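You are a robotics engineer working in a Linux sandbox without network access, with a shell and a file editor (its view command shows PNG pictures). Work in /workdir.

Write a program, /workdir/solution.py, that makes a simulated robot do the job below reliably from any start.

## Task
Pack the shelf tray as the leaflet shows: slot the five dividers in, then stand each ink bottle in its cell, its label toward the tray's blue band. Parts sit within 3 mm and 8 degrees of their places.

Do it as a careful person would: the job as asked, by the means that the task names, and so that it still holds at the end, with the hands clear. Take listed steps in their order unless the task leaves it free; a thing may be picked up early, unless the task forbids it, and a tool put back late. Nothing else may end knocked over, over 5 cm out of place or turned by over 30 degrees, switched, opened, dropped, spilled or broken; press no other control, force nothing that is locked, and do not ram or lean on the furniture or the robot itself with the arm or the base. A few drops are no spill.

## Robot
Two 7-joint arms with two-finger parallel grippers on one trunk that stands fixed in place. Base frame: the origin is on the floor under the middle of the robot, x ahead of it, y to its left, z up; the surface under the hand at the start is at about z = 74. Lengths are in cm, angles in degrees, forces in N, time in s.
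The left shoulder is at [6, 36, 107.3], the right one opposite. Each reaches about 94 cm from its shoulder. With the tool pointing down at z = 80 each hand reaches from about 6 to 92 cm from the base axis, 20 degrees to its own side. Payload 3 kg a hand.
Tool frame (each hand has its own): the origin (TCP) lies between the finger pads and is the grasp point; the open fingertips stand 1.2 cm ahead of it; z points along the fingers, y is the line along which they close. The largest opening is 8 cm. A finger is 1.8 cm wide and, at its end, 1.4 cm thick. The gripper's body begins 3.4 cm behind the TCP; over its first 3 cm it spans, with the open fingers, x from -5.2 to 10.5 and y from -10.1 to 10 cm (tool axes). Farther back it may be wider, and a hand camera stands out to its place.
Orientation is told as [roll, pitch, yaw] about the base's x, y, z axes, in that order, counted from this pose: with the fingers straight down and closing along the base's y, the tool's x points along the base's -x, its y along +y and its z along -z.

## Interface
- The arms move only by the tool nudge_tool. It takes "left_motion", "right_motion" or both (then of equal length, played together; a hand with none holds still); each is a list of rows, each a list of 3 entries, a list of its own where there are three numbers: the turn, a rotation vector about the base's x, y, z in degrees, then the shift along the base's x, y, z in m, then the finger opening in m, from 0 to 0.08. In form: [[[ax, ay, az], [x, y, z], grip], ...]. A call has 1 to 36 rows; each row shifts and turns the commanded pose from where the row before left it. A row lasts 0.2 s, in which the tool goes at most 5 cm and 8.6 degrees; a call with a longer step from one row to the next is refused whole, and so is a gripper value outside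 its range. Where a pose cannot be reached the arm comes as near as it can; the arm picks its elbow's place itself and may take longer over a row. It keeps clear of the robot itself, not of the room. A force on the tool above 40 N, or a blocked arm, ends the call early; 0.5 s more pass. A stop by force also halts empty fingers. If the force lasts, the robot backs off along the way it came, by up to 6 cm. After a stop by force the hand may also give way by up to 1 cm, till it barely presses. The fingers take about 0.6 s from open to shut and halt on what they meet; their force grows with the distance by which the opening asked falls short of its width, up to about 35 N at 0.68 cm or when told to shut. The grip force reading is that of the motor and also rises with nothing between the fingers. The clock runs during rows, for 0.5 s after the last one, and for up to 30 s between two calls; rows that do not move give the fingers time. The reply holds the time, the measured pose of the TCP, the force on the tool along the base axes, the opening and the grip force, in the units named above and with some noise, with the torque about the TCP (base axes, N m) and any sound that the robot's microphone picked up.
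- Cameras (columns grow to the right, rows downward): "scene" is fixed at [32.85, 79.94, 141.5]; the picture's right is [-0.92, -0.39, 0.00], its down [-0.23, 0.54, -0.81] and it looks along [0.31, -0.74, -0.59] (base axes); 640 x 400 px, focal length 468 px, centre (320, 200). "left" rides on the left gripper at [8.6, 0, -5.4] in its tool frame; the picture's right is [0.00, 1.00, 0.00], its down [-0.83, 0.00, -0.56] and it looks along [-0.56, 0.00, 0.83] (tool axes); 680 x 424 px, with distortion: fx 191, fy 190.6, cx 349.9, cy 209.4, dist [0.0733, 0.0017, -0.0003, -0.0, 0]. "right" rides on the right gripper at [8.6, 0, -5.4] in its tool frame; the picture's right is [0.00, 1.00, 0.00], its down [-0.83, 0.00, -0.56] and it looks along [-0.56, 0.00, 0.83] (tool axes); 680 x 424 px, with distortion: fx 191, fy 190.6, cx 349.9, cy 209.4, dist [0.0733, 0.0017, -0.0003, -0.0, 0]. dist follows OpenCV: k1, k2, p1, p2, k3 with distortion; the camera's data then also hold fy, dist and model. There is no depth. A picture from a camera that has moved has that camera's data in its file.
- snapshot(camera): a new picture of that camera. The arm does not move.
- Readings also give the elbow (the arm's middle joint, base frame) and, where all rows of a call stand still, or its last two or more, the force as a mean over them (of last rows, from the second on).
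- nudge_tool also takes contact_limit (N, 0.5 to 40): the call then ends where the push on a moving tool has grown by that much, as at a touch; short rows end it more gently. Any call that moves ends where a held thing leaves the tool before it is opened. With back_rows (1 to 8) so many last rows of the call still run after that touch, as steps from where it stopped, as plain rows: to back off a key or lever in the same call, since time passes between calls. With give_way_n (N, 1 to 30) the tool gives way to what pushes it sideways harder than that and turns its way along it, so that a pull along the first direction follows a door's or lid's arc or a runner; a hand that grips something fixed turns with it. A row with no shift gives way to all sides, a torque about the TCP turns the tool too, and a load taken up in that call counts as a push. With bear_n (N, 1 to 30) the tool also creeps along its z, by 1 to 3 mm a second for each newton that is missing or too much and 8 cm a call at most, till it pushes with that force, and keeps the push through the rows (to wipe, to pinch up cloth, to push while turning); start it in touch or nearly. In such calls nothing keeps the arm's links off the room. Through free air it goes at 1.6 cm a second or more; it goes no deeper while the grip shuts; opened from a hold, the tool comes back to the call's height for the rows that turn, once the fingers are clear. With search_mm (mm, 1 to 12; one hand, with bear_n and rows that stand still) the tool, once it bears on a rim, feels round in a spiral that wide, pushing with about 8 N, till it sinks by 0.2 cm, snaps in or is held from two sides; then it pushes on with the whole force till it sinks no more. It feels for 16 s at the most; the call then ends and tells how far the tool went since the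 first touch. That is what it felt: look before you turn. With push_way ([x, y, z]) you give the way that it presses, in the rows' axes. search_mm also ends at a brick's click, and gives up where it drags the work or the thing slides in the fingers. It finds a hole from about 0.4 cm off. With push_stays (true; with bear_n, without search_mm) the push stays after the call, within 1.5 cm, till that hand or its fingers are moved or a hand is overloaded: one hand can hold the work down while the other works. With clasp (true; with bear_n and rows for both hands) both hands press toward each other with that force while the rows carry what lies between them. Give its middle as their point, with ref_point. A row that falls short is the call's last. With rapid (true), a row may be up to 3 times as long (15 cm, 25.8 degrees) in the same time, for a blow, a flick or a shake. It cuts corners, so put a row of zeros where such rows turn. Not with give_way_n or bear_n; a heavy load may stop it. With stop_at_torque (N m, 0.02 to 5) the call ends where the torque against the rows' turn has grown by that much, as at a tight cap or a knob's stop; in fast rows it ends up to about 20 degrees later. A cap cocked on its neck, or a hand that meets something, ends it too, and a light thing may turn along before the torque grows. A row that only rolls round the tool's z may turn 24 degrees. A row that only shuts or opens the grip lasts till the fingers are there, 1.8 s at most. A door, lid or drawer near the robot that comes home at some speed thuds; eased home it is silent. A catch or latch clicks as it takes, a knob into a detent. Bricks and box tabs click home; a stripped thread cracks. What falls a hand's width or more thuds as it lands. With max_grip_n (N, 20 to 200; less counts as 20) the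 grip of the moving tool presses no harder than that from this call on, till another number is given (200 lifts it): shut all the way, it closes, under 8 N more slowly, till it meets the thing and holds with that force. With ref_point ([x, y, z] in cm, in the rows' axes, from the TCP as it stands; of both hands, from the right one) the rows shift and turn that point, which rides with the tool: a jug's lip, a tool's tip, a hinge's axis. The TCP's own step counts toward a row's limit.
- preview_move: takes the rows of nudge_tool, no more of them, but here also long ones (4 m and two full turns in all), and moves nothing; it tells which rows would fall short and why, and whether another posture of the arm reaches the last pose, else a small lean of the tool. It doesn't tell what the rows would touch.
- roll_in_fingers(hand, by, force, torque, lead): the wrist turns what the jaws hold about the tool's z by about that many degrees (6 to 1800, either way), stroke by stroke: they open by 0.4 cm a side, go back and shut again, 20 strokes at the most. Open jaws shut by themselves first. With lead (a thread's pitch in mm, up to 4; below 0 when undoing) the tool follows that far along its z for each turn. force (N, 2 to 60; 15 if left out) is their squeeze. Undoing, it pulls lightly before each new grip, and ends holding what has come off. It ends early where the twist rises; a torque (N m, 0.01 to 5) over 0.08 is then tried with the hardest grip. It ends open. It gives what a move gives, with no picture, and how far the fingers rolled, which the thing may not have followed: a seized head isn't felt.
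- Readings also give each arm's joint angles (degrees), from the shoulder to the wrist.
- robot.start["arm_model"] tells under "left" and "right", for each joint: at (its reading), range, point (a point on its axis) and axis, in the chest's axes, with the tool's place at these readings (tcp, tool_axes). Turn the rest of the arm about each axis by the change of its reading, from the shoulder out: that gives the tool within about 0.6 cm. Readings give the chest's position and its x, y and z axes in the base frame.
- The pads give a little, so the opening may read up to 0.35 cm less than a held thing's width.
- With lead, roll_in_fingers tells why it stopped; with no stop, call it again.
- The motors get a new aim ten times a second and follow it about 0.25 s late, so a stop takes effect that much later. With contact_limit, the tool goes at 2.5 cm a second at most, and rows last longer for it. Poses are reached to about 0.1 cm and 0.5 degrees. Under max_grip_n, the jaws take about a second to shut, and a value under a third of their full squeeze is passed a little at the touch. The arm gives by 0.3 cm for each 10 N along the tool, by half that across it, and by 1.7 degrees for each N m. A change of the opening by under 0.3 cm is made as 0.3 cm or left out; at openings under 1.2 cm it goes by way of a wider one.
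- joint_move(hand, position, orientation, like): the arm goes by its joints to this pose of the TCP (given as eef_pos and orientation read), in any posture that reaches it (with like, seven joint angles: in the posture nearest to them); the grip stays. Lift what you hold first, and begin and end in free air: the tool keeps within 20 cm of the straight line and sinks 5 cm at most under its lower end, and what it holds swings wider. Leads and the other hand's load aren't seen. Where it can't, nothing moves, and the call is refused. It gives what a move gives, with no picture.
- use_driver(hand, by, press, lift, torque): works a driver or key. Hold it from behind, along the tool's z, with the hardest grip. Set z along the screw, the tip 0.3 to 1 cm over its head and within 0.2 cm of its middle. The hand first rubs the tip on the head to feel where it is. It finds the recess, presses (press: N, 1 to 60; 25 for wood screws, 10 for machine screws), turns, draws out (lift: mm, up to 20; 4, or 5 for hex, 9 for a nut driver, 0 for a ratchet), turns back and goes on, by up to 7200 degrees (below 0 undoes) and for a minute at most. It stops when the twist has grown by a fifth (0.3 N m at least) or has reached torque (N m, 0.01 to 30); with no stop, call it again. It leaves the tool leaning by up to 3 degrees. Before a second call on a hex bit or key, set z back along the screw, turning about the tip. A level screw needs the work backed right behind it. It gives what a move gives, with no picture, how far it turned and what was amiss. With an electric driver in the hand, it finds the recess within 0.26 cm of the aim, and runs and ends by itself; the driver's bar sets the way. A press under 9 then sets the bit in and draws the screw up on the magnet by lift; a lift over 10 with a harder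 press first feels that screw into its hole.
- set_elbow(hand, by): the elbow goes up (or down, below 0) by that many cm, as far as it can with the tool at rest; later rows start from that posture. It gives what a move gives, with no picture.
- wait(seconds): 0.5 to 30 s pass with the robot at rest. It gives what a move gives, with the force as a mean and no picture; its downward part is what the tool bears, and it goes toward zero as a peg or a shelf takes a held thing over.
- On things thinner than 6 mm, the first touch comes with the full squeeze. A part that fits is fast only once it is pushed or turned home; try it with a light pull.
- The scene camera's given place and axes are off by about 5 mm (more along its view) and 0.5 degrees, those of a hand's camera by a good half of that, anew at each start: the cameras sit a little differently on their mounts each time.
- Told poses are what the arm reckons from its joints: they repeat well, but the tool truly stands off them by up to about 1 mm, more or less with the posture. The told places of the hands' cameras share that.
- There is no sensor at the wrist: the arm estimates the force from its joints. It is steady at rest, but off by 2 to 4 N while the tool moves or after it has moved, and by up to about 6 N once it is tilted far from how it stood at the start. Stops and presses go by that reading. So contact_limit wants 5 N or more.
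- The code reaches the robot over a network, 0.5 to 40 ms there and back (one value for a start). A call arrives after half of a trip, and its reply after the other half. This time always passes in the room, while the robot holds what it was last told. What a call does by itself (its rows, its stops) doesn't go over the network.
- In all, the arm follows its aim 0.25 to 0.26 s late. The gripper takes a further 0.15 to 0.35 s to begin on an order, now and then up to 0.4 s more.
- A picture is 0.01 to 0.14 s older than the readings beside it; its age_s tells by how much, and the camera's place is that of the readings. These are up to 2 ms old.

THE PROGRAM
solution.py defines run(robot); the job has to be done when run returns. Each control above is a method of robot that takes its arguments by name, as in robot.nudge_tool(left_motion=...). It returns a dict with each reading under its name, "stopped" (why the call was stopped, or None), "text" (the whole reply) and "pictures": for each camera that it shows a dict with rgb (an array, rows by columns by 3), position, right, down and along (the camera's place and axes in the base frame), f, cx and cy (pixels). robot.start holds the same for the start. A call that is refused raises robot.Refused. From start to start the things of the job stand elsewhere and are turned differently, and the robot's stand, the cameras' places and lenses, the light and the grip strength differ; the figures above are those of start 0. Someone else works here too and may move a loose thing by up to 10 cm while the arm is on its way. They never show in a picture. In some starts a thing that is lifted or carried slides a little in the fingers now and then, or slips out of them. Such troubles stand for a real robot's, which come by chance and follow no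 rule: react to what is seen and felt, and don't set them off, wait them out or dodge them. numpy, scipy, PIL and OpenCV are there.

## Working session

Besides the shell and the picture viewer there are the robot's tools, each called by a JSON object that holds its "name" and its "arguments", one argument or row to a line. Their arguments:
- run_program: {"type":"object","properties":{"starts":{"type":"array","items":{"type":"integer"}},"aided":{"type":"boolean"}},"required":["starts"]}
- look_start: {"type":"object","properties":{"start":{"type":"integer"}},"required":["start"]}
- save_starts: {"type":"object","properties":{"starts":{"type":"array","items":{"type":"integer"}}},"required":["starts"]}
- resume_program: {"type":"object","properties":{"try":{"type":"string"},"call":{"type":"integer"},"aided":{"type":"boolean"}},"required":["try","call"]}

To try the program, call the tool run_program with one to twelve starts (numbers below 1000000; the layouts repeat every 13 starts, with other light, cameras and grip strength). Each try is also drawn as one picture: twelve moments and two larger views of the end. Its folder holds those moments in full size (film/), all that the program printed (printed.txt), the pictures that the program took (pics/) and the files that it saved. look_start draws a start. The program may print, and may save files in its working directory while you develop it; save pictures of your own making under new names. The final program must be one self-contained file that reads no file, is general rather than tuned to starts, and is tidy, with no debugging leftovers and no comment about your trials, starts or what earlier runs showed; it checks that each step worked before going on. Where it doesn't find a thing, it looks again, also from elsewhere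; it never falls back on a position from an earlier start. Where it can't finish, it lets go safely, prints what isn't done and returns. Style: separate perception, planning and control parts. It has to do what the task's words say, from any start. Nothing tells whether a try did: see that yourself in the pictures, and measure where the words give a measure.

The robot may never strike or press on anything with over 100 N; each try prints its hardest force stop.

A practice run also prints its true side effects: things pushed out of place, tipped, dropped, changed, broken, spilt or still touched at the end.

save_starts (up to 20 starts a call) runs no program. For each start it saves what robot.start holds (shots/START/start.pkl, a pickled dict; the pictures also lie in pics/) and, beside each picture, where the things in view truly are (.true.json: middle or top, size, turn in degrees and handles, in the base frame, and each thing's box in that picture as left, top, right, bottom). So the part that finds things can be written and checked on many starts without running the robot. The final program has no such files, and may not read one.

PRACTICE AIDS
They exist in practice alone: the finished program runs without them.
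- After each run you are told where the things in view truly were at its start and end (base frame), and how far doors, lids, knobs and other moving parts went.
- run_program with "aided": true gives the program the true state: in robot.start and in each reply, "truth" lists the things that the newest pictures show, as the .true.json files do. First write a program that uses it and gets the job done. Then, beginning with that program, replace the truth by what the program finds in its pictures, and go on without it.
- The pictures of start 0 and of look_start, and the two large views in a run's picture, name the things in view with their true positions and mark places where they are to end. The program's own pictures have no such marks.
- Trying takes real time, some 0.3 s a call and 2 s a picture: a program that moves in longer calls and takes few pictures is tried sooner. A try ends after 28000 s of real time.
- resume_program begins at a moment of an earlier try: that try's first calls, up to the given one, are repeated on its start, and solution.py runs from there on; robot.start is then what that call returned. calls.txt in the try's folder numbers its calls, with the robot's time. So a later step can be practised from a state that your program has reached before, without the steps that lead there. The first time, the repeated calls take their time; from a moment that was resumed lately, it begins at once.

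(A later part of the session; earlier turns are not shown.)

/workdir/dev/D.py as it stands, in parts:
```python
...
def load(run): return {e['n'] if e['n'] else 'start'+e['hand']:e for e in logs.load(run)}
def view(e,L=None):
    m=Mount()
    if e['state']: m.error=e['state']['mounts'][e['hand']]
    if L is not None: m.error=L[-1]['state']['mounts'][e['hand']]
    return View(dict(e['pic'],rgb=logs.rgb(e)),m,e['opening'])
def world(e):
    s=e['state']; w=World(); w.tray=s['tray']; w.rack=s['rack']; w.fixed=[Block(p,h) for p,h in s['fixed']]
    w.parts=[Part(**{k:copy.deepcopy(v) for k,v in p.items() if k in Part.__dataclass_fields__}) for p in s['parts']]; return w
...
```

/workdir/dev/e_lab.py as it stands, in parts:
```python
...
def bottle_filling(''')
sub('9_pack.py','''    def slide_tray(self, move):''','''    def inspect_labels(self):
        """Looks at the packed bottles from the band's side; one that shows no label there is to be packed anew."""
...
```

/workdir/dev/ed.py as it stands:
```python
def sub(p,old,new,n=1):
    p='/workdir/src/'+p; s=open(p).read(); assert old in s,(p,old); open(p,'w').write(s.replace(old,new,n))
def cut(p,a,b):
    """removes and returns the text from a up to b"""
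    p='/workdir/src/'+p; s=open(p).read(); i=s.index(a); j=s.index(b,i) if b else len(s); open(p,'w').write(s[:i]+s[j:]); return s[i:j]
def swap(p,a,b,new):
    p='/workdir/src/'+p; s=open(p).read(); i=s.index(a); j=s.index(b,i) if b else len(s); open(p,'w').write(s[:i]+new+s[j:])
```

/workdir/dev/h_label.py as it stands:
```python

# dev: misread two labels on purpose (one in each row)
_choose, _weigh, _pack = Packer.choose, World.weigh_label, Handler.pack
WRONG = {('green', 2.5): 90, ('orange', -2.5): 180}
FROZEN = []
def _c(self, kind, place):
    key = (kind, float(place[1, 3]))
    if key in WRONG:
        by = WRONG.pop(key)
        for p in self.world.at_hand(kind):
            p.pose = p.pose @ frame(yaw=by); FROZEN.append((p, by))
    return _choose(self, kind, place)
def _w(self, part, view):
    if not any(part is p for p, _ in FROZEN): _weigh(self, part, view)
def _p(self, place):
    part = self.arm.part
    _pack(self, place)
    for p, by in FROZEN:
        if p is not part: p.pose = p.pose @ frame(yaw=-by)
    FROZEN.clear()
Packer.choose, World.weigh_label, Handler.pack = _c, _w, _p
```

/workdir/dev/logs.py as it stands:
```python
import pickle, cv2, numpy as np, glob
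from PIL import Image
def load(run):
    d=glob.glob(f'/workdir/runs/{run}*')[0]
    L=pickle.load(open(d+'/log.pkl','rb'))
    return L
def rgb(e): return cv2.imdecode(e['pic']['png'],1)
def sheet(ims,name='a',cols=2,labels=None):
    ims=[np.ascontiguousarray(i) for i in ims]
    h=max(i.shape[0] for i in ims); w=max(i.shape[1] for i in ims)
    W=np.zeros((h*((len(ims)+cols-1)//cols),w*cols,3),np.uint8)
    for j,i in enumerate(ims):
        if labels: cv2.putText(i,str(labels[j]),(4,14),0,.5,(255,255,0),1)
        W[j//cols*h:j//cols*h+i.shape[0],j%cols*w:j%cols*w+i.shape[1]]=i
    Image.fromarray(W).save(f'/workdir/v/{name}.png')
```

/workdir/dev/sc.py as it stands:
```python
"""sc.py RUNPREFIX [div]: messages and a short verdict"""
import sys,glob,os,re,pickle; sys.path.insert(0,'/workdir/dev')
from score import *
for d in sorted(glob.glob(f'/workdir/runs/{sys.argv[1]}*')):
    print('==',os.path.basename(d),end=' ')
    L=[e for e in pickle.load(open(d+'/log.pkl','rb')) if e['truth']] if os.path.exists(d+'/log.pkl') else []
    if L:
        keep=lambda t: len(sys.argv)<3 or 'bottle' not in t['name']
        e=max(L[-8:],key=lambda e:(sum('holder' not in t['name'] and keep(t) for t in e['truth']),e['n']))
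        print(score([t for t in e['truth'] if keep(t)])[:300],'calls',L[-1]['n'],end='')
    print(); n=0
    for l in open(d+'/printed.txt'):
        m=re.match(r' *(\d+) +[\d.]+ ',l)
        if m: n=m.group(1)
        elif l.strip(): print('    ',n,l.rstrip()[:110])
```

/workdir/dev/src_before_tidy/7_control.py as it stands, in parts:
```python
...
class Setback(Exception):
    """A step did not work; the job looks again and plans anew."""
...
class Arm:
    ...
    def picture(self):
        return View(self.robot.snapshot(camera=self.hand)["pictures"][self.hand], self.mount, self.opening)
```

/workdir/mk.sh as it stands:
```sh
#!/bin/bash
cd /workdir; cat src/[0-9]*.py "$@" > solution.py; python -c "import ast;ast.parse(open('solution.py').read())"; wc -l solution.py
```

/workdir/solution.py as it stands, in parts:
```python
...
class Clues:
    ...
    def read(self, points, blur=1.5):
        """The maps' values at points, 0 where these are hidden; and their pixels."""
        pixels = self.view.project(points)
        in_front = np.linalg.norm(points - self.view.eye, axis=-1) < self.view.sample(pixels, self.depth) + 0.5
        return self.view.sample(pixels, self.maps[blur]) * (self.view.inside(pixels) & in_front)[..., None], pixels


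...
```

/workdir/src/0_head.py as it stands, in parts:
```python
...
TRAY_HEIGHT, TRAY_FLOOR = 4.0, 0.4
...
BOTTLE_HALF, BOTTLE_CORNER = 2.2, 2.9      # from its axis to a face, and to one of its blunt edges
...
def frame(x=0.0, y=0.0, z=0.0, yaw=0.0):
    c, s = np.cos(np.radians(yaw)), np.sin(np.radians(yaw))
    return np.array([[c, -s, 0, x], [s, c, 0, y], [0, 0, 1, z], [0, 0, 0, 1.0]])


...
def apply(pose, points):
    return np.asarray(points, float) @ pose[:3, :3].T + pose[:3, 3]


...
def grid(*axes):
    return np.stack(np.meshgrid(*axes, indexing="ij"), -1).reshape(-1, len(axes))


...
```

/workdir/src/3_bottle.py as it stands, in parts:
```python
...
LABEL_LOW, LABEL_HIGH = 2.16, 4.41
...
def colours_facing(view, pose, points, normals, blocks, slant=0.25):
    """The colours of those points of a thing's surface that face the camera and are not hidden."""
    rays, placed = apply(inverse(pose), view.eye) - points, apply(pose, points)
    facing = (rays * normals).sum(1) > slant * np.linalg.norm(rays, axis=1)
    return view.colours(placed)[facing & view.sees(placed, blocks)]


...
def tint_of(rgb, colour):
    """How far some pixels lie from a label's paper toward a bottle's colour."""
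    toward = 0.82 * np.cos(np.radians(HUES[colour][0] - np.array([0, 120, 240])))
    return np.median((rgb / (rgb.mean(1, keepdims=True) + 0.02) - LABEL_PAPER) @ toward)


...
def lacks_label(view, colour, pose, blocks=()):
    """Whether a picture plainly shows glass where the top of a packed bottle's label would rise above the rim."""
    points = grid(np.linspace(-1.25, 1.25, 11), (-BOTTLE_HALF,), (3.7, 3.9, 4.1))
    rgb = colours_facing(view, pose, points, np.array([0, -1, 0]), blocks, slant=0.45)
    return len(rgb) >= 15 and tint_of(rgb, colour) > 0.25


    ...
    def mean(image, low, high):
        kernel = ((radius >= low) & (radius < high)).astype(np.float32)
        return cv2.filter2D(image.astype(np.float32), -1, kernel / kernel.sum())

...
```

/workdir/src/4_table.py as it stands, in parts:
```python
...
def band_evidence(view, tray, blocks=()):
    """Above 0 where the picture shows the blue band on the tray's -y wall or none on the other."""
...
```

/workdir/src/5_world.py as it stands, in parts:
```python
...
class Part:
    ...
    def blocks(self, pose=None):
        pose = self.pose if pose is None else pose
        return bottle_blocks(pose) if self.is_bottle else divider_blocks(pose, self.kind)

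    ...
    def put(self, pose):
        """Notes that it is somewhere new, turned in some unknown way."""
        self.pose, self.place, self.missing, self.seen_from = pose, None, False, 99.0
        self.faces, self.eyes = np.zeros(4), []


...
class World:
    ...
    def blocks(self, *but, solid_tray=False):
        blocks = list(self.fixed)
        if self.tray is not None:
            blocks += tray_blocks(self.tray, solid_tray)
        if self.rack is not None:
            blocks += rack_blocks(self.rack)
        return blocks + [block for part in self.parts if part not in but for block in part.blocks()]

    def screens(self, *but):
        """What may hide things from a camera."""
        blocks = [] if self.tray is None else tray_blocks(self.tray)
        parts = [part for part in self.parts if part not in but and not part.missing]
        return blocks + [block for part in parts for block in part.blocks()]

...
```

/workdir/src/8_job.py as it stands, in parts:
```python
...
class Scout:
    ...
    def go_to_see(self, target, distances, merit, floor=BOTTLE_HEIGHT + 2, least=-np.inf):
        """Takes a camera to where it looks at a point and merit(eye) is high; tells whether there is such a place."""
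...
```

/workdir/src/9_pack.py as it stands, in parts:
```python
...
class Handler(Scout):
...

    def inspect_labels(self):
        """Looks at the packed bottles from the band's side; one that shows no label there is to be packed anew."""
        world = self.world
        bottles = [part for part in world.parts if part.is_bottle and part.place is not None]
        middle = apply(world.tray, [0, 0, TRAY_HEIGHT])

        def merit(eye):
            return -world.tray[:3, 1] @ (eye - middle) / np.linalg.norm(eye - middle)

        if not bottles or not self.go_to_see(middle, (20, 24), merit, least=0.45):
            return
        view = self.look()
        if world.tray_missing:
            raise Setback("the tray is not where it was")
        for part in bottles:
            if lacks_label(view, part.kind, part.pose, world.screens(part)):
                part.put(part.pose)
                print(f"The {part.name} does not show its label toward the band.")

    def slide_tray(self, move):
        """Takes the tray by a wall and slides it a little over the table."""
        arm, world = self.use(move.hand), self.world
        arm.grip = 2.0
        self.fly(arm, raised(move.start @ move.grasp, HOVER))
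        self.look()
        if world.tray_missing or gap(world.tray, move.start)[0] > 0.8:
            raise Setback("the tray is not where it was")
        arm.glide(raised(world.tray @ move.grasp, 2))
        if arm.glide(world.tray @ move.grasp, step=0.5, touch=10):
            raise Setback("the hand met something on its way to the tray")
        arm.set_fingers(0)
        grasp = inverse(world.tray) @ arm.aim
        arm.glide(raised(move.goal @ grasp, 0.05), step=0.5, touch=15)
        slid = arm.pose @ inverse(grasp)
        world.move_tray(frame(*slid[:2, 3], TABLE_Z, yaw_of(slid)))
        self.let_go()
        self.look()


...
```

View /workdir/v/a.png

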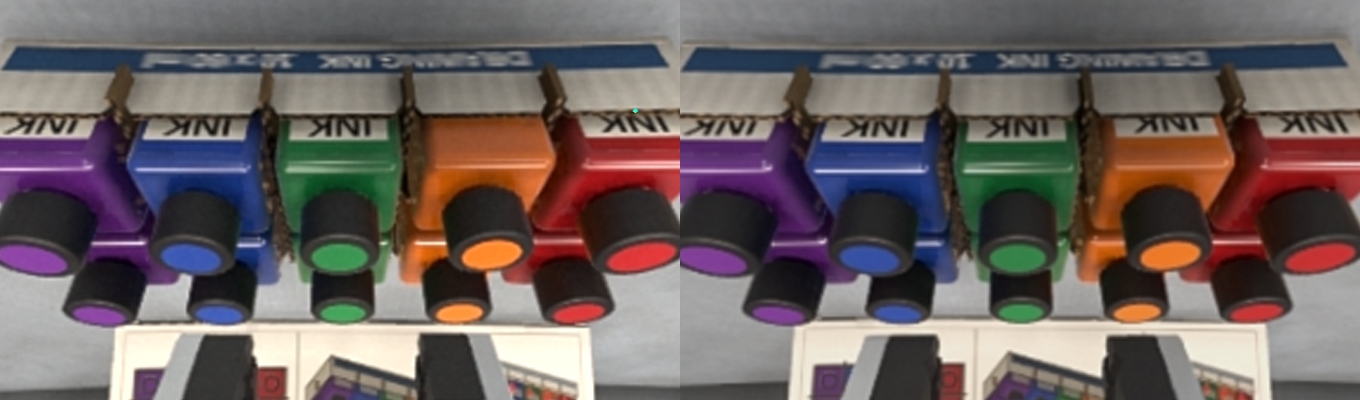

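```bash
cd /workdir/dev && cat > lab11.py <<'EOF'
from D import *
for d in sorted(glob.glob('/workdir/runs/03[01]*')):
    run=os.path.basename(d); L=load(run)
    for n,e in L.items():
        if e['kind']=='snap' and 'inspect_labels' in e['tag']:
            w=world(e); v=view(e)
            loose=[b for p in w.parts if p.is_loose for b in p.blocks()]
            T=[]
            for p in w.parts:
                if p.is_bottle and p.place is not None:
                    pts=grid(np.linspace(-1.25,1.25,11),(-BOTTLE_HALF,),(3.7,3.9,4.1))
                    rgb=colours_facing(v,p.pose,pts,np.array([0,-1,0]),w.screens(p),0.45)
                    if len(rgb)>=15: T.append(tint_of(rgb,p.kind))
            print(run,n,'band %.2f'%band_evidence(v,w.tray,loose),'moved',np.round([band_evidence(v,w.tray@frame(x,y),loose) for x,y in ((5,0),(-5,0),(0,3),(0,-3),(4,2))],2),'tints',np.round(T,2))
EOF
python lab11.py
```

```text
030_start12 197 band 0.65 moved [ 0.15  0.15 -0.35 -0.32 -0.35] tints [ 0.08  0.05 -0.1   0.3  -0.03]
030_start12 275 band 0.65 moved [-0.02  0.15 -0.01 -0.32 -0.35] tints [ 0.75 -0.01  0.02 -0.01 -0.01]
030_start12 311 band 0.65 moved [ 0.15  0.15 -0.03 -0.33 -0.35] tints [ 0.01 -0.04  0.   -0.   -0.02]
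030_start3 177 band 0.65 moved [ 0.14  0.15 -0.35 -0.35 -0.35] tints [ 0.04 -0.02  0.06 -0.07  0.46]
030_start3 337 band 0.65 moved [ 0.13  0.15 -0.15 -0.35 -0.35] tints [ 0.01  0.78  0.01 -0.01 -0.01]
030_start3 378 band 0.65 moved [ 0.15  0.15 -0.19 -0.35 -0.35] tints [ 0.01  0.03  0.01 -0.01 -0.  ]
030_start5 192 band 0.64 moved [-0.22  0.18 -0.35 -0.26 -0.35] tints [ 0.08  0.6  -0.03  0.06 -0.01]
030_start5 318 band 0.64 moved [-0.2   0.19 -0.2  -0.26 -0.35] tints [ 0.85 -0.   -0.01 -0.03]
030_start5 377 band 0.64 moved [-0.2   0.18 -0.19 -0.26 -0.35] tints [ 0.06 -0.   -0.01 -0.02]
031_start182 179 band 0.65 moved [ 0.07  0.15 -0.35 -0.35 -0.35] tints [ 0.08 -0.02 -0.02 -0.08  0.05]
031_start182 259 band 0.65 moved [ 0.15  0.15 -0.12 -0.34 -0.35] tints [ 0.01  0.02 -0.   -0.01  0.01]
031_start183 189 band 0.49 moved [-0.13  0.26 -0.33 -0.1  -0.34] tints [-0.02  0.   -0.    0.04  0.06]
031_start183 289 band 0.65 moved [-0.32  0.03 -0.17 -0.35 -0.35] tints [0.02 0.02 0.07 0.06 0.02]
031_start184 189 band 0.65 moved [ 0.05  0.08 -0.35 -0.35 -0.35] tints [-0.07 -0.02  0.08  0.06 -0.03]
031_start184 281 band 0.65 moved [-0.01  0.09 -0.22 -0.35 -0.35] tints [-0.02 -0.05  0.01  0.01  0.  ]
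031_start185 189 band 0.65 moved [ 0.15  0.15 -0.35 -0.35 -0.35] tints [ 0.05 -0.02  0.07 -0.05 -0.  ]
031_start185 277 band 0.65 moved [ 0.15  0.15 -0.15 -0.35 -0.35] tints [ 0.02 -0.    0.01 -0.02 -0.  ]
031_start186 202 band 0.65 moved [-0.28  0.02 -0.35 -0.34 -0.35] tints [-0.09  0.14  0.09 -0.04 -0.02]
031_start186 278 band 0.60 moved [ 0.2  -0.03  0.14 -0.23 -0.34] tints [ 0.05 -0.   -0.01  0.03]
031_start187 197 band 0.65 moved [-0.33  0.13 -0.35 -0.35 -0.35] tints [-0.02  0.04 -0.    0.04 -0.  ]
031_start187 300 band 0.65 moved [-0.25  0.14 -0.35 -0.35 -0.35] tints [ 0.   -0.01  0.05  0.    0.05]
031_start188 200 band 0.65 moved [ 0.    0.13 -0.35 -0.34 -0.35] tints [-0.02 -0.07 -0.02  0.08  0.07]
031_start188 296 band 0.58 moved [ 0.09 -0.08  0.15 -0.2  -0.33] tints [ 0.03  0.01 -0.02  0.  ]
031_start189 179 band 0.65 moved [ 0.15  0.11 -0.35 -0.35 -0.35] tints [ 0.06 -0.04 -0.01  0.04 -0.01]
031_start189 255 band 0.65 moved [ 0.15  0.15 -0.16 -0.35 -0.35] tints [-0.    0.01 -0.    0.01  0.  ]
031_start190 179 band 0.64 moved [-0.08  0.19 -0.35 -0.26 -0.35] tints [ 0.04  0.05 -0.01 -0.01 -0.03]
031_start190 251 band 0.63 moved [-0.02  0.19 -0.16 -0.26 -0.35] tints [ 0.03 -0.01 -0.02  0.  ]
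031_start191 202 band 0.65 moved [-0.28  0.02 -0.35 -0.35 -0.35] tints [ 0.09  0.05  0.   -0.01 -0.02]
031_start191 304 band 0.65 moved [-0.33  0.03 -0.19 -0.35 -0.35] tints [ 0.05  0.03  0.   -0.01  0.01]
031_start193 193 band 0.65 moved [ 0.12  0.05 -0.35 -0.33 -0.35] tints [ 0.1  -0.06  0.07 -0.01 -0.02]
031_start193 316 band 0.59 moved [ 0.02 -0.21  0.15 -0.21 -0.33] tints [0.04 0.04 0.   0.02]
031_start218 246 band 0.65 moved [ 0.03  0.07 -0.35 -0.35 -0.35] tints [-0.08  0.1   0.07 -0.02 -0.03]
031_start218 320 band 0.65 moved [-0.04  0.07 -0.22 -0.35 -0.35] tints [-0.02  0.02 -0.01  0.05 -0.04]
```

```bash
cd /workdir && cat > dev/e_lab3.py <<'EOF'
import sys; sys.path.insert(0,'/workdir/dev')
from ed import *
swap('9_pack.py','    def inspect_labels(self):','    def slide_tray(','''    def inspect_labels(self):
        """Looks at the packed bottles from the band's side; one that shows no label there is to be packed anew."""
        world = self.world
        bottles = [part for part in world.parts if part.is_bottle and part.place is not None]
        labels = [apply(part.pose, [0, -BOTTLE_HALF, LABEL_HIGH]) for part in bottles]

        def merit(eye):
            return min(-world.tray[:3, 1] @ (eye - label) / np.linalg.norm(eye - label) for label in labels)

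        if not bottles or not self.go_to_see(apply(world.tray, [0, 0, TRAY_HEIGHT]), (20, 24), merit, least=0.25):
            return
        view = self.arm.picture()
        if band_evidence(view, world.tray) < 0.3:
            raise Setback("the tray's band was not seen where it should be")
        for part in bottles:
            if lacks_label(view, part.kind, part.pose, world.screens(part)):
                part.put(part.pose)
                print(f"The {part.name} does not show its label toward the band.")

''')
EOF
python dev/e_lab3.py; ./mk.sh dev/tail.py dev/h_label.py; python dev/lint.py; awk 'length>120' src/*.py
```

```text
2910 solution.py
undefined {}
unused []
attr? {'STEP', 'X', 'Y', 'CENTRE'}
```

{"name": "run_program", "arguments": {
  "starts": [1,9,12],
  "aided": true
}}

```text
start 1: the program ran to its end; ended at 744 s after 403 calls; force stops 0; side effects: none; picture: runs/032_start1/film.png
truly, at the start (base frame, cm): shelf tray middle [68.1, 4.5, 76.0], turned -171.0 degrees; long divider middle [72.6, 26.7, 76.6], turned -113.0 degrees; short divider middle [66.8, 37.3, 76.6], turned -23.0 degrees; short divider middle [64.7, 32.3, 76.6], turned -23.0 degrees; short divider middle [62.5, 27.2, 76.6], turned -23.0 degrees; short divider middle [60.4, 22.1, 76.6], turned -23.0 degrees; red ink bottle middle [82.0, -21.1, 77.9], turned 5.0 degrees; red ink bottle middle [69.2, -38.8, 77.9], turned 120.0 degrees; orange ink bottle middle [55.7, -23.2, 77.9], turned -92.0 degrees; orange ink bottle middle [67.5, -18.4, 77.9], turned -103.0 degrees; green ink bottle middle [40.9, -18.1, 77.9], turned 19.0 degrees; green ink bottle middle [50.1, -51.3, 77.9], turned 56.0 degrees; blue ink bottle middle [54.1, -13.4,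 77.9], turned -177.0 degrees; blue ink bottle middle [78.1, -10.0, 77.9], turned 154.0 degrees; purple ink bottle middle [58.2, -49.6, 77.9], turned 95.0 degrees; purple ink bottle middle [93.4, -32.3, 77.9], turned -62.0 degrees
truly, at the end (base frame, cm): shelf tray middle [68.0, 4.3, 76.0], turned -171.0 degrees; long divider middle [68.1, 4.2, 76.2], turned 9.0 degrees; short divider middle [75.5, 5.4, 76.2], turned -81.0 degrees; short divider middle [70.5, 4.6, 76.2], turned -81.0 degrees; short divider middle [65.6, 3.9, 76.2], turned -81.0 degrees; short divider middle [60.7, 3.1, 76.2], turned -81.0 degrees; red ink bottle middle [77.6, 8.3, 78.3], turned -171.0 degrees; red ink bottle middle [78.4, 3.3, 78.3], turned -171.0 degrees; orange ink bottle middle [72.6, 7.5, 78.3], turned -170.0 degrees; orange ink bottle middle [73.4, 2.6, 78.3], turned -172.0 degrees; green ink bottle middle [68.5, 1.7, 78.3], turned -171.0 degrees; green ink bottle middle [67.7, 6.7, 78.3], turned -172.0 degrees; blue ink bottle middle [63.5, 1.0, 78.3], turned -170.0 degrees; blue ink bottle middle [62.8, 5.9, 78.3], turned -172.0 degrees; purple ink bottle middle [58.6, 0.3, 78.3], turned -175.0 degrees; purple ink bottle middle [57.8, 5.2, 78.3], turned -172.0 degrees

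start 9: the program ran to its end; ended at 630 s after 349 calls; force stops 0; side effects: none; picture: runs/032_start9/film.png
truly, at the start (base frame, cm): shelf tray middle [57.1, 5.7, 76.0], turned 175.0 degrees; long divider middle [70.5, 30.7, 76.6], turned -103.0 degrees; short divider middle [63.0, 40.2, 76.6], turned -13.0 degrees; short divider middle [61.7, 34.9, 76.6], turned -13.0 degrees; short divider middle [60.4, 29.5, 76.6], turned -13.0 degrees; short divider middle [59.2, 24.2, 76.6], turned -13.0 degrees; red ink bottle middle [45.7, -16.7, 77.9], turned 144.0 degrees; red ink bottle middle [60.9, -25.7, 77.9], turned 71.0 degrees; orange ink bottle middle [55.7, -12.4, 77.9], turned 81.0 degrees; orange ink bottle middle [78.1, -2.2, 77.9], turned -108.0 degrees; green ink bottle middle [68.2, -36.2, 77.9], turned 151.0 degrees; green ink bottle middle [79.1, -26.2, 77.9], turned 77.0 degrees; blue ink bottle middle [80.5, -18.5, 77.9], turned 138.0 degrees; blue ink bottle middle [90.2, -27.0, 77.9], turned 25.0 degrees; purple ink bottle middle [93.5, -38.7, 77.9], turned 41.0 degrees; purple ink bottle middle [78.7, -35.3, 77.9], turned -103.0 degrees
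truly, at the end (base frame, cm): shelf tray middle [57.6, 5.7, 76.0], turned 176.0 degrees; long divider middle [57.6, 5.6, 76.2], turned -4.0 degrees; short divider middle [65.1, 5.2, 76.2], turned -94.0 degrees; short divider middle [60.1, 5.5, 76.2], turned -93.0 degrees; short divider middle [55.1, 5.8, 76.2], turned -94.0 degrees; short divider middle [50.2, 6.0, 76.2], turned -94.0 degrees; red ink bottle middle [67.6, 2.6, 78.3], turned 176.0 degrees; red ink bottle middle [67.8, 7.4, 78.3], turned 176.0 degrees; orange ink bottle middle [62.6, 2.8, 78.3], turned 177.0 degrees; orange ink bottle middle [62.8, 8.0, 78.3], turned 177.0 degrees; green ink bottle middle [57.5, 3.2, 78.3], turned 177.0 degrees; green ink bottle middle [57.7, 8.0, 78.3], turned 177.0 degrees; blue ink bottle middle [52.7, 3.5, 78.3], turned 177.0 degrees; blue ink bottle middle [52.8, 8.5, 78.3], turned 177.0 degrees; purple ink bottle middle [48.0, 8.8, 78.3], turned 177.0 degrees; purple ink bottle middle [47.5, 3.8, 78.3], turned 176.0 degrees

start 12: the program ran to its end; ended at 619 s after 333 calls; force stops 0; side effects: none; picture: runs/032_start12/film.png
truly, at the start (base frame, cm): shelf tray middle [48.0, 3.3, 76.0], turned 122.0 degrees; long divider middle [63.1, 32.1, 76.6], turned -100.0 degrees; short divider middle [55.1, 41.1, 76.6], turned -10.0 degrees; short divider middle [54.1, 35.7, 76.6], turned -10.0 degrees; short divider middle [53.1, 30.3, 76.6], turned -10.0 degrees; short divider middle [52.1, 24.9, 76.6], turned -10.0 degrees; red ink bottle middle [75.5, -20.0, 77.9], turned 59.0 degrees; red ink bottle middle [53.3, -18.7, 77.9], turned -180.0 degrees; orange ink bottle middle [72.6, -7.8, 77.9], turned 108.0 degrees; orange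 ink bottle middle [84.3, -29.0, 77.9], turned 98.0 degrees; green ink bottle middle [72.9, 0.1, 77.9], turned 77.0 degrees; green ink bottle middle [61.6, -31.7, 77.9], turned -91.0 degrees; blue ink bottle middle [68.9, 8.1, 77.9], turned -76.0 degrees; blue ink bottle middle [64.0, -20.1, 77.9], turned 173.0 degrees; purple ink bottle middle [91.3, -19.3, 77.9], turned -165.0 degrees; purple ink bottle middle [66.2, -39.4, 77.9], turned 104.0 degrees
truly, at the end (base frame, cm): shelf tray middle [47.9, 2.9, 76.0], turned 122.0 degrees; long divider middle [47.9, 2.9, 76.2], turned -58.0 degrees; short divider middle [51.9, -3.4, 76.2], turned -148.0 degrees; short divider middle [49.3, 0.8, 76.2], turned -147.0 degrees; short divider middle [46.6, 5.0, 76.2], turned -148.0 degrees; short divider middle [43.9, 9.3, 76.2], turned -148.0 degrees; red ink bottle middle [55.3, -4.2, 78.3], turned 123.0 degrees; red ink bottle middle [51.1, -6.9, 78.3], turned 121.0 degrees; orange ink bottle middle [48.5, -2.7, 78.3], turned 122.0 degrees; orange ink bottle middle [52.8, 0.1, 78.3], turned 122.0 degrees; green ink bottle middle [50.2, 4.3, 78.3], turned 122.0 degrees; green ink bottle middle [45.8, 1.5, 78.3], turned 123.0 degrees; blue ink bottle middle [47.4, 8.4, 78.3], turned 122.0 degrees; blue ink bottle middle [43.2, 5.8, 78.3], turned 123.0 degrees; purple ink bottle middle [44.8, 12.7, 78.3], turned 122.0 degrees; purple ink bottle middle [40.6, 10.0, 78.3], turned 123.0 degrees
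```

```bash
cd /workdir && python dev/sc.py 032; ./mk.sh dev/tail.py
```

```text
== 032_start1 15/15 worst 0.17 cm 4 deg ok calls 403
     108 Setback: the red bottle is not where it was.
     148 Setback: the green bottle is not where it was.
     202 The green bottle does not show its label toward the band.
     340 The orange bottle does not show its label toward the band.
     348 Setback: the orange bottle slipped out of the fingers.
     403 The tray is packed.
     403 cpu 95
== 032_start12 15/15 worst 0.19 cm 1 deg ok calls 333
     183 The green bottle does not show its label toward the band.
     252 Setback: the blue bottle is not where it was.
     293 The orange bottle does not show its label toward the band.
     333 The tray is packed.
     333 cpu 69
== 032_start9 15/15 worst 0.27 cm 1 deg ok calls 349
     184 The green bottle does not show its label toward the band.
     306 The orange bottle does not show its label toward the band.
     349 The tray is packed.
     349 cpu 73
2889 solution.py
```

```bash
cd /workdir/dev && cat > off1.py <<'EOF'
import glob,pickle,os,numpy as np
COL=("red","orange","green","blue","purple")
rows=[];drows=[]
for d in sorted(glob.glob('/workdir/runs/0[1-3]*')):
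    if not os.path.exists(d+'/log.pkl') or os.path.basename(d)[:3] in ('026','027','028','029','031'): continue
    L=[e for e in pickle.load(open(d+'/log.pkl','rb')) if e.get('truth')]
    if not L: continue
    e=max(L[-8:],key=lambda e:(sum('holder' not in t['name'] for t in e['truth']),e['n']))
    T=e['truth']; tray=[t for t in T if t['name']=='shelf tray']
    if not tray: continue
    tray=tray[0]
    if not rows: print(tray,[t for t in T if 'bottle' in t['name']][:1])
    a=np.radians(tray['yaw']); R=np.array([[np.cos(a),np.sin(a)],[-np.sin(a),np.cos(a)]])
    P=[];G=[];N=[]
    for t in T:
        p=R@(np.array(t['centre'][:2])-tray['centre'][:2]); n=t['name']
        if 'bottle' in n and abs(t['centre'][2]-78.3)<0.11: g=(-10+5*COL.index(n.split()[0]),2.5*np.sign(p[1]))
        elif n=='long divider' and abs(t['centre'][2]-76.2)<.11: g=(0,0)
        elif n=='short divider' and abs(t['centre'][2]-76.2)<.11: g=(min((-7.5,-2.5,2.5,7.5),key=lambda x:abs(x-p[0])),0)
        elif n=='shelf tray': g=(0,0)
        else: continue
        if np.linalg.norm(p-g)<1: P.append(p);G.append(g);N.append(n)
    if len(P)<16: continue
    P=np.array(P);G=np.array(G,float);D=P-G; card=np.array(['bottle' not in n for n in N])
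    th=(G[card,0]@D[card,1])/(G[card,0]@G[card,0]); sh=D[card].mean(0)
    D2=D-sh-th*np.column_stack([-G[:,1],G[:,0]])
    for n,g,x,y in zip(N,G,D,D2): (rows if 'bottle' in n else drows).append((*g,*x,*y))
for nm,A in (('bottles',np.array(rows)),('cards',np.array(drows))):
    print(nm,len(A))
    for k,lab in ((2,'raw'),(4,'refit')):
        r=np.linalg.norm(A[:,k:k+2],axis=1); print(lab,'mean',A[:,k:k+2].mean(0).round(3),'sd',A[:,k:k+2].std(0).round(3),'r pct',np.percentile(r,[50,90,99,100]).round(2),'absmax',np.abs(A[:,k:k+2]).max(0).round(2))
A=np.array(rows)
for y in (2.5,-2.5):
    print(y,[A[(A[:,0]==x)&(A[:,1]==y),4:6].mean(0).round(2).tolist() for x in (-10,-5,0,5,10)])
EOF
python off1.py
```

```text
{'name': 'shelf tray', 'centre': [59.3, 4.3, 76.0], 'size': [25.3, 10.3, 4.0], 'yaw': -83.0, 'tilt': 0, 'foot_top_z': [74.0, 78.0]} [{'name': 'red ink bottle', 'centre': [75.2, -21.5, 77.9], 'size': [4.4, 4.4, 7.8], 'yaw': -103.0, 'tilt': 0, 'foot_top_z': [74.0, 81.8]}]
{'name': 'shelf tray', 'centre': [68.1, 4.5, 76.0], 'size': [25.3, 10.3, 4.0], 'yaw': -171.0, 'tilt': 0, 'foot_top_z': [74.0, 78.0]} [{'name': 'red ink bottle', 'centre': [82.0, -21.1, 77.9], 'size': [4.4, 4.4, 7.8], 'yaw': 5.0, 'tilt': 0, 'foot_top_z': [74.0, 81.8]}]
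{'name': 'shelf tray', 'centre': [52.9, 9.7, 76.0], 'size': [25.3, 10.3, 4.0], 'yaw': -9.0, 'tilt': 0, 'foot_top_z': [74.0, 78.0]} [{'name': 'red ink bottle', 'centre': [50.3, -17.2, 77.9], 'size': [4.4, 4.4, 7.8], 'yaw': -163.0, 'tilt': 0, 'foot_top_z': [74.0, 81.8]}]
{'name': 'shelf tray', 'centre': [75.8, 4.7, 76.0], 'size': [25.3, 10.3, 4.0], 'yaw': -89.0, 'tilt': 0, 'foot_top_z': [74.0, 78.0]} [{'name': 'red ink bottle', 'centre': [68.9, -36.8, 77.9], 'size': [4.4, 4.4, 7.8], 'yaw': -27.0, 'tilt': 0, 'foot_top_z': [74.0, 81.8]}]
{'name': 'shelf tray', 'centre': [55.4, 13.3, 76.0], 'size': [25.3, 10.3, 4.0], 'yaw': 98.0, 'tilt': 0, 'foot_top_z': [74.0, 78.0]} [{'name': 'red ink bottle', 'centre': [88.8, -14.5, 77.9], 'size': [4.4, 4.4, 7.8], 'yaw': 160.0, 'tilt': 0, 'foot_top_z': [74.0, 81.8]}]
{'name': 'shelf tray', 'centre': [50.0, 10.0, 76.0], 'size': [25.3, 10.3, 4.0], 'yaw': -17.0, 'tilt': 0, 'foot_top_z': [74.0, 78.0]} [{'name': 'red ink bottle', 'centre': [85.3, -28.3, 77.9], 'size': [4.4, 4.4, 7.8], 'yaw': 148.0, 'tilt': 0, 'foot_top_z': [74.0, 81.8]}]
{'name': 'shelf tray', 'centre': [60.8, 5.2, 76.0], 'size': [25.3, 10.3, 4.0], 'yaw': -85.0, 'tilt': 0, 'foot_top_z': [74.0, 78.0]} [{'name': 'red ink bottle', 'centre': [73.8, -15.8, 77.9], 'size': [4.4, 4.4, 7.8], 'yaw': 15.0, 'tilt': 0, 'foot_top_z': [74.0, 81.8]}]
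{'name': 'shelf tray', 'centre': [57.1, 5.7, 76.0], 'size': [25.3, 10.3, 4.0], 'yaw': 175.0, 'tilt': 0, 'foot_top_z': [74.0, 78.0]} [{'name': 'red ink bottle', 'centre': [45.7, -16.7, 77.9], 'size': [4.4, 4.4, 7.8], 'yaw': 144.0, 'tilt': 0, 'foot_top_z': [74.0, 81.8]}]
{'name': 'shelf tray', 'centre': [60.9, 7.2, 76.0], 'size': [25.3, 10.3, 4.0], 'yaw': -153.0, 'tilt': 0, 'foot_top_z': [74.0, 78.0]} [{'name': 'red ink bottle', 'centre': [71.0, 9.4, 78.3], 'size': [4.4, 4.4, 7.8], 'yaw': -153.0, 'tilt': 0, 'foot_top_z': [74.4, 82.2]}]
bottles 190
raw mean [-0.026 -0.007] sd [0.089 0.084] r pct [0.11 0.2  0.25 0.27] absmax [0.27 0.25]
refit mean [-0.023 -0.012] sd [0.084 0.08 ] r pct [0.1  0.18 0.25 0.27] absmax [0.22 0.23]
cards 114
raw mean [-0.003  0.005] sd [0.037 0.055] r pct [0.05 0.1  0.15 0.24] absmax [0.1  0.22]
refit mean [-0. -0.] sd [0.03  0.028] r pct [0.03 0.06 0.09 0.09] absmax [0.08 0.09]
2.5 [[-0.05, -0.02], [-0.03, -0.01], [-0.03, -0.02], [-0.01, -0.0], [-0.0, -0.02]]
-2.5 [[-0.01, 0.0], [-0.01, -0.02], [-0.02, -0.01], [-0.03, 0.0], [-0.04, -0.02]]
```

```bash
cd /workdir && ./mk.sh && cp solution.py dev/final_candidate.py && grep -n -i -E "start [0-9]|trial|debug|earlier run|TODO|open\(|pickle|truth|imwrite|aided|import " solution.py; grep -n "print(" solution.py; grep -n "^# [A-Z].*" solution.py | grep -v frame; awk 'length>120' solution.py | wc -l; python - <<'EOF'
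import re
s=open('/workdir/solution.py').read()
print('triple blank',len(re.findall(r'\n\n\n\n',s)),'trailing ws',len(re.findall(r'[ \t]+\n',s)))
print([m.start() for m in re.finditer(r'[^\n]\n\n?(?:def |class |@dataclass)',s) if not s[:m.start()+1].rsplit('\n',1)[-1].startswith(('@','#'))])
EOF
tail -62 solution.py
```

```text
2837 solution.py
6:import contextlib
7:import copy
8:import functools
9:from dataclasses import dataclass, field
11:import cv2
12:import numpy as np
13:from scipy import ndimage
14:from scipy.spatial.transform import Rotation, Slerp
2060:                print(f"The {self.hand} elbow stays where it is: {refusal}")
2492:                print(f"Setback: {slip} just over its place.")
2595:                print(f"The {part.name} does not sit in its place.")
2614:                print(f"The {part.name} does not show its label toward the band.")
2769:                    print(f"Setback: {setback}.")
2785:            print(f"Setback: {setback}.")
2798:            print(f"Going on without one place: {reason}.")
2828:        print("Not done: " + "; ".join(left) if left else "The tray is packed.")
2836:        print(f"Stopping: {reason}.")
17:# The parts and the robot
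55:# Geometry
125:# What goes where in the tray, in the leaflet's order.
131:# Perception: pictures
136:# Each colour's hue, half its range, and the least saturation that sets it apart from grey and card.
323:# Perception: the tray and the dividers, by the flutes that show on their cut edges
502:# Perception: the bottles, by their coloured outlines, cap tops and labels
741:# Perception: where things are on the table
901:# Perception: a part that has fallen, in whatever pose
988:# The rounds of a random search: how many poses are kept, the scale of their steps, and the blur of the maps.
1158:# Perception: what the pictures add up to
1508:# Planning: reach, clearance and paths
1648:# Planning: grasps, moves and viewpoints
1955:# Control
2080:# The job: moving about and looking
2343:# The job: picking and placing
0
triple blank 0 trailing ws 0
[]
            arm.part.missing = True
        if arm.part or arm.pose[2, 3] < TABLE_Z + BOTTLE_HEIGHT + 3:
            self.let_go()

    def attempt(self, step, *arguments):
        """Runs a step. After a setback it frees the hand, lets things come to rest and looks again."""
        try:
            step(*arguments)
        except Setback as setback:
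            print(f"Setback: {setback}.")
            self.setbacks += 1
            with contextlib.suppress(Setback):
                self.empty_hand(isinstance(setback, Slipped))
            self.robot.wait(seconds=1.5)
            self.look()

    def fill(self, kind, place):
        try:
            for _ in range(STEPS_PER_PLACE):
                if not self.world.packed_at(place) and self.setbacks < MOST_SETBACKS:
                    self.attempt(self.advance, kind, place)
        except GiveUp as reason:
            print(f"Going on without one place: {reason}.")

    def fill_all(self, places, rounds=3):
        """Fills places, looks the result over and mends what is amiss; tells whether all are filled."""
        for _ in range(rounds):
            for part in self.world.parts:
                part.failures = 0
            for kind, place in places:
                self.fill(kind, place)
            parts = [part for part in (self.world.packed_at(place) for _, place in places) if part]
            if parts:
                self.attempt(self.inspect, parts)
                self.attempt(self.inspect_labels)
            if all(self.world.packed_at(place) for _, place in places):
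                return True
        return False

    def work(self):
        """The long divider, the short ones, the back row while its labels can still be seen, then the front row."""
        self.survey()
        if self.fill_all(DIVIDER_PLACES[:1]) and self.fill_all(DIVIDER_PLACES):
            self.fill_all(BOTTLE_PLACES[:len(COLOURS)], rounds=1)
            self.fill_all(BOTTLE_PLACES)

    def finish(self):
        for hand in sorted(HANDS, key=lambda hand: hand != self.arm.hand):
            with contextlib.suppress(Setback):
                self.fly(self.arms[hand], HOME[hand], floor=13)
        left = [f"the {kind} {'bottle' if kind in COLOURS else 'divider'} at {place[:2, 3].tolist()} in the tray"
                for kind, place in DIVIDER_PLACES + BOTTLE_PLACES if not self.world.packed_at(place)]
        print("Not done: " + "; ".join(left) if left else "The tray is packed.")


def run(robot):
    packer = Packer(robot)
    try:
        packer.work()
    except (GiveUp, Setback) as reason:
        print(f"Stopping: {reason}.")
    packer.finish()
```

```bash
cd /workdir && wc -l solution.py && cmp solution.py dev/final_candidate.py && echo same && python dev/lint.py; ls runs | tail -5; python -c "import ast;ast.parse(open('solution.py').read());print('ok')"
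```

```text
2837 solution.py
same
undefined {}
unused []
attr? {'Y', 'CENTRE', 'X', 'STEP'}
031_start193
031_start218
032_start1
032_start12
032_start9
ok
```

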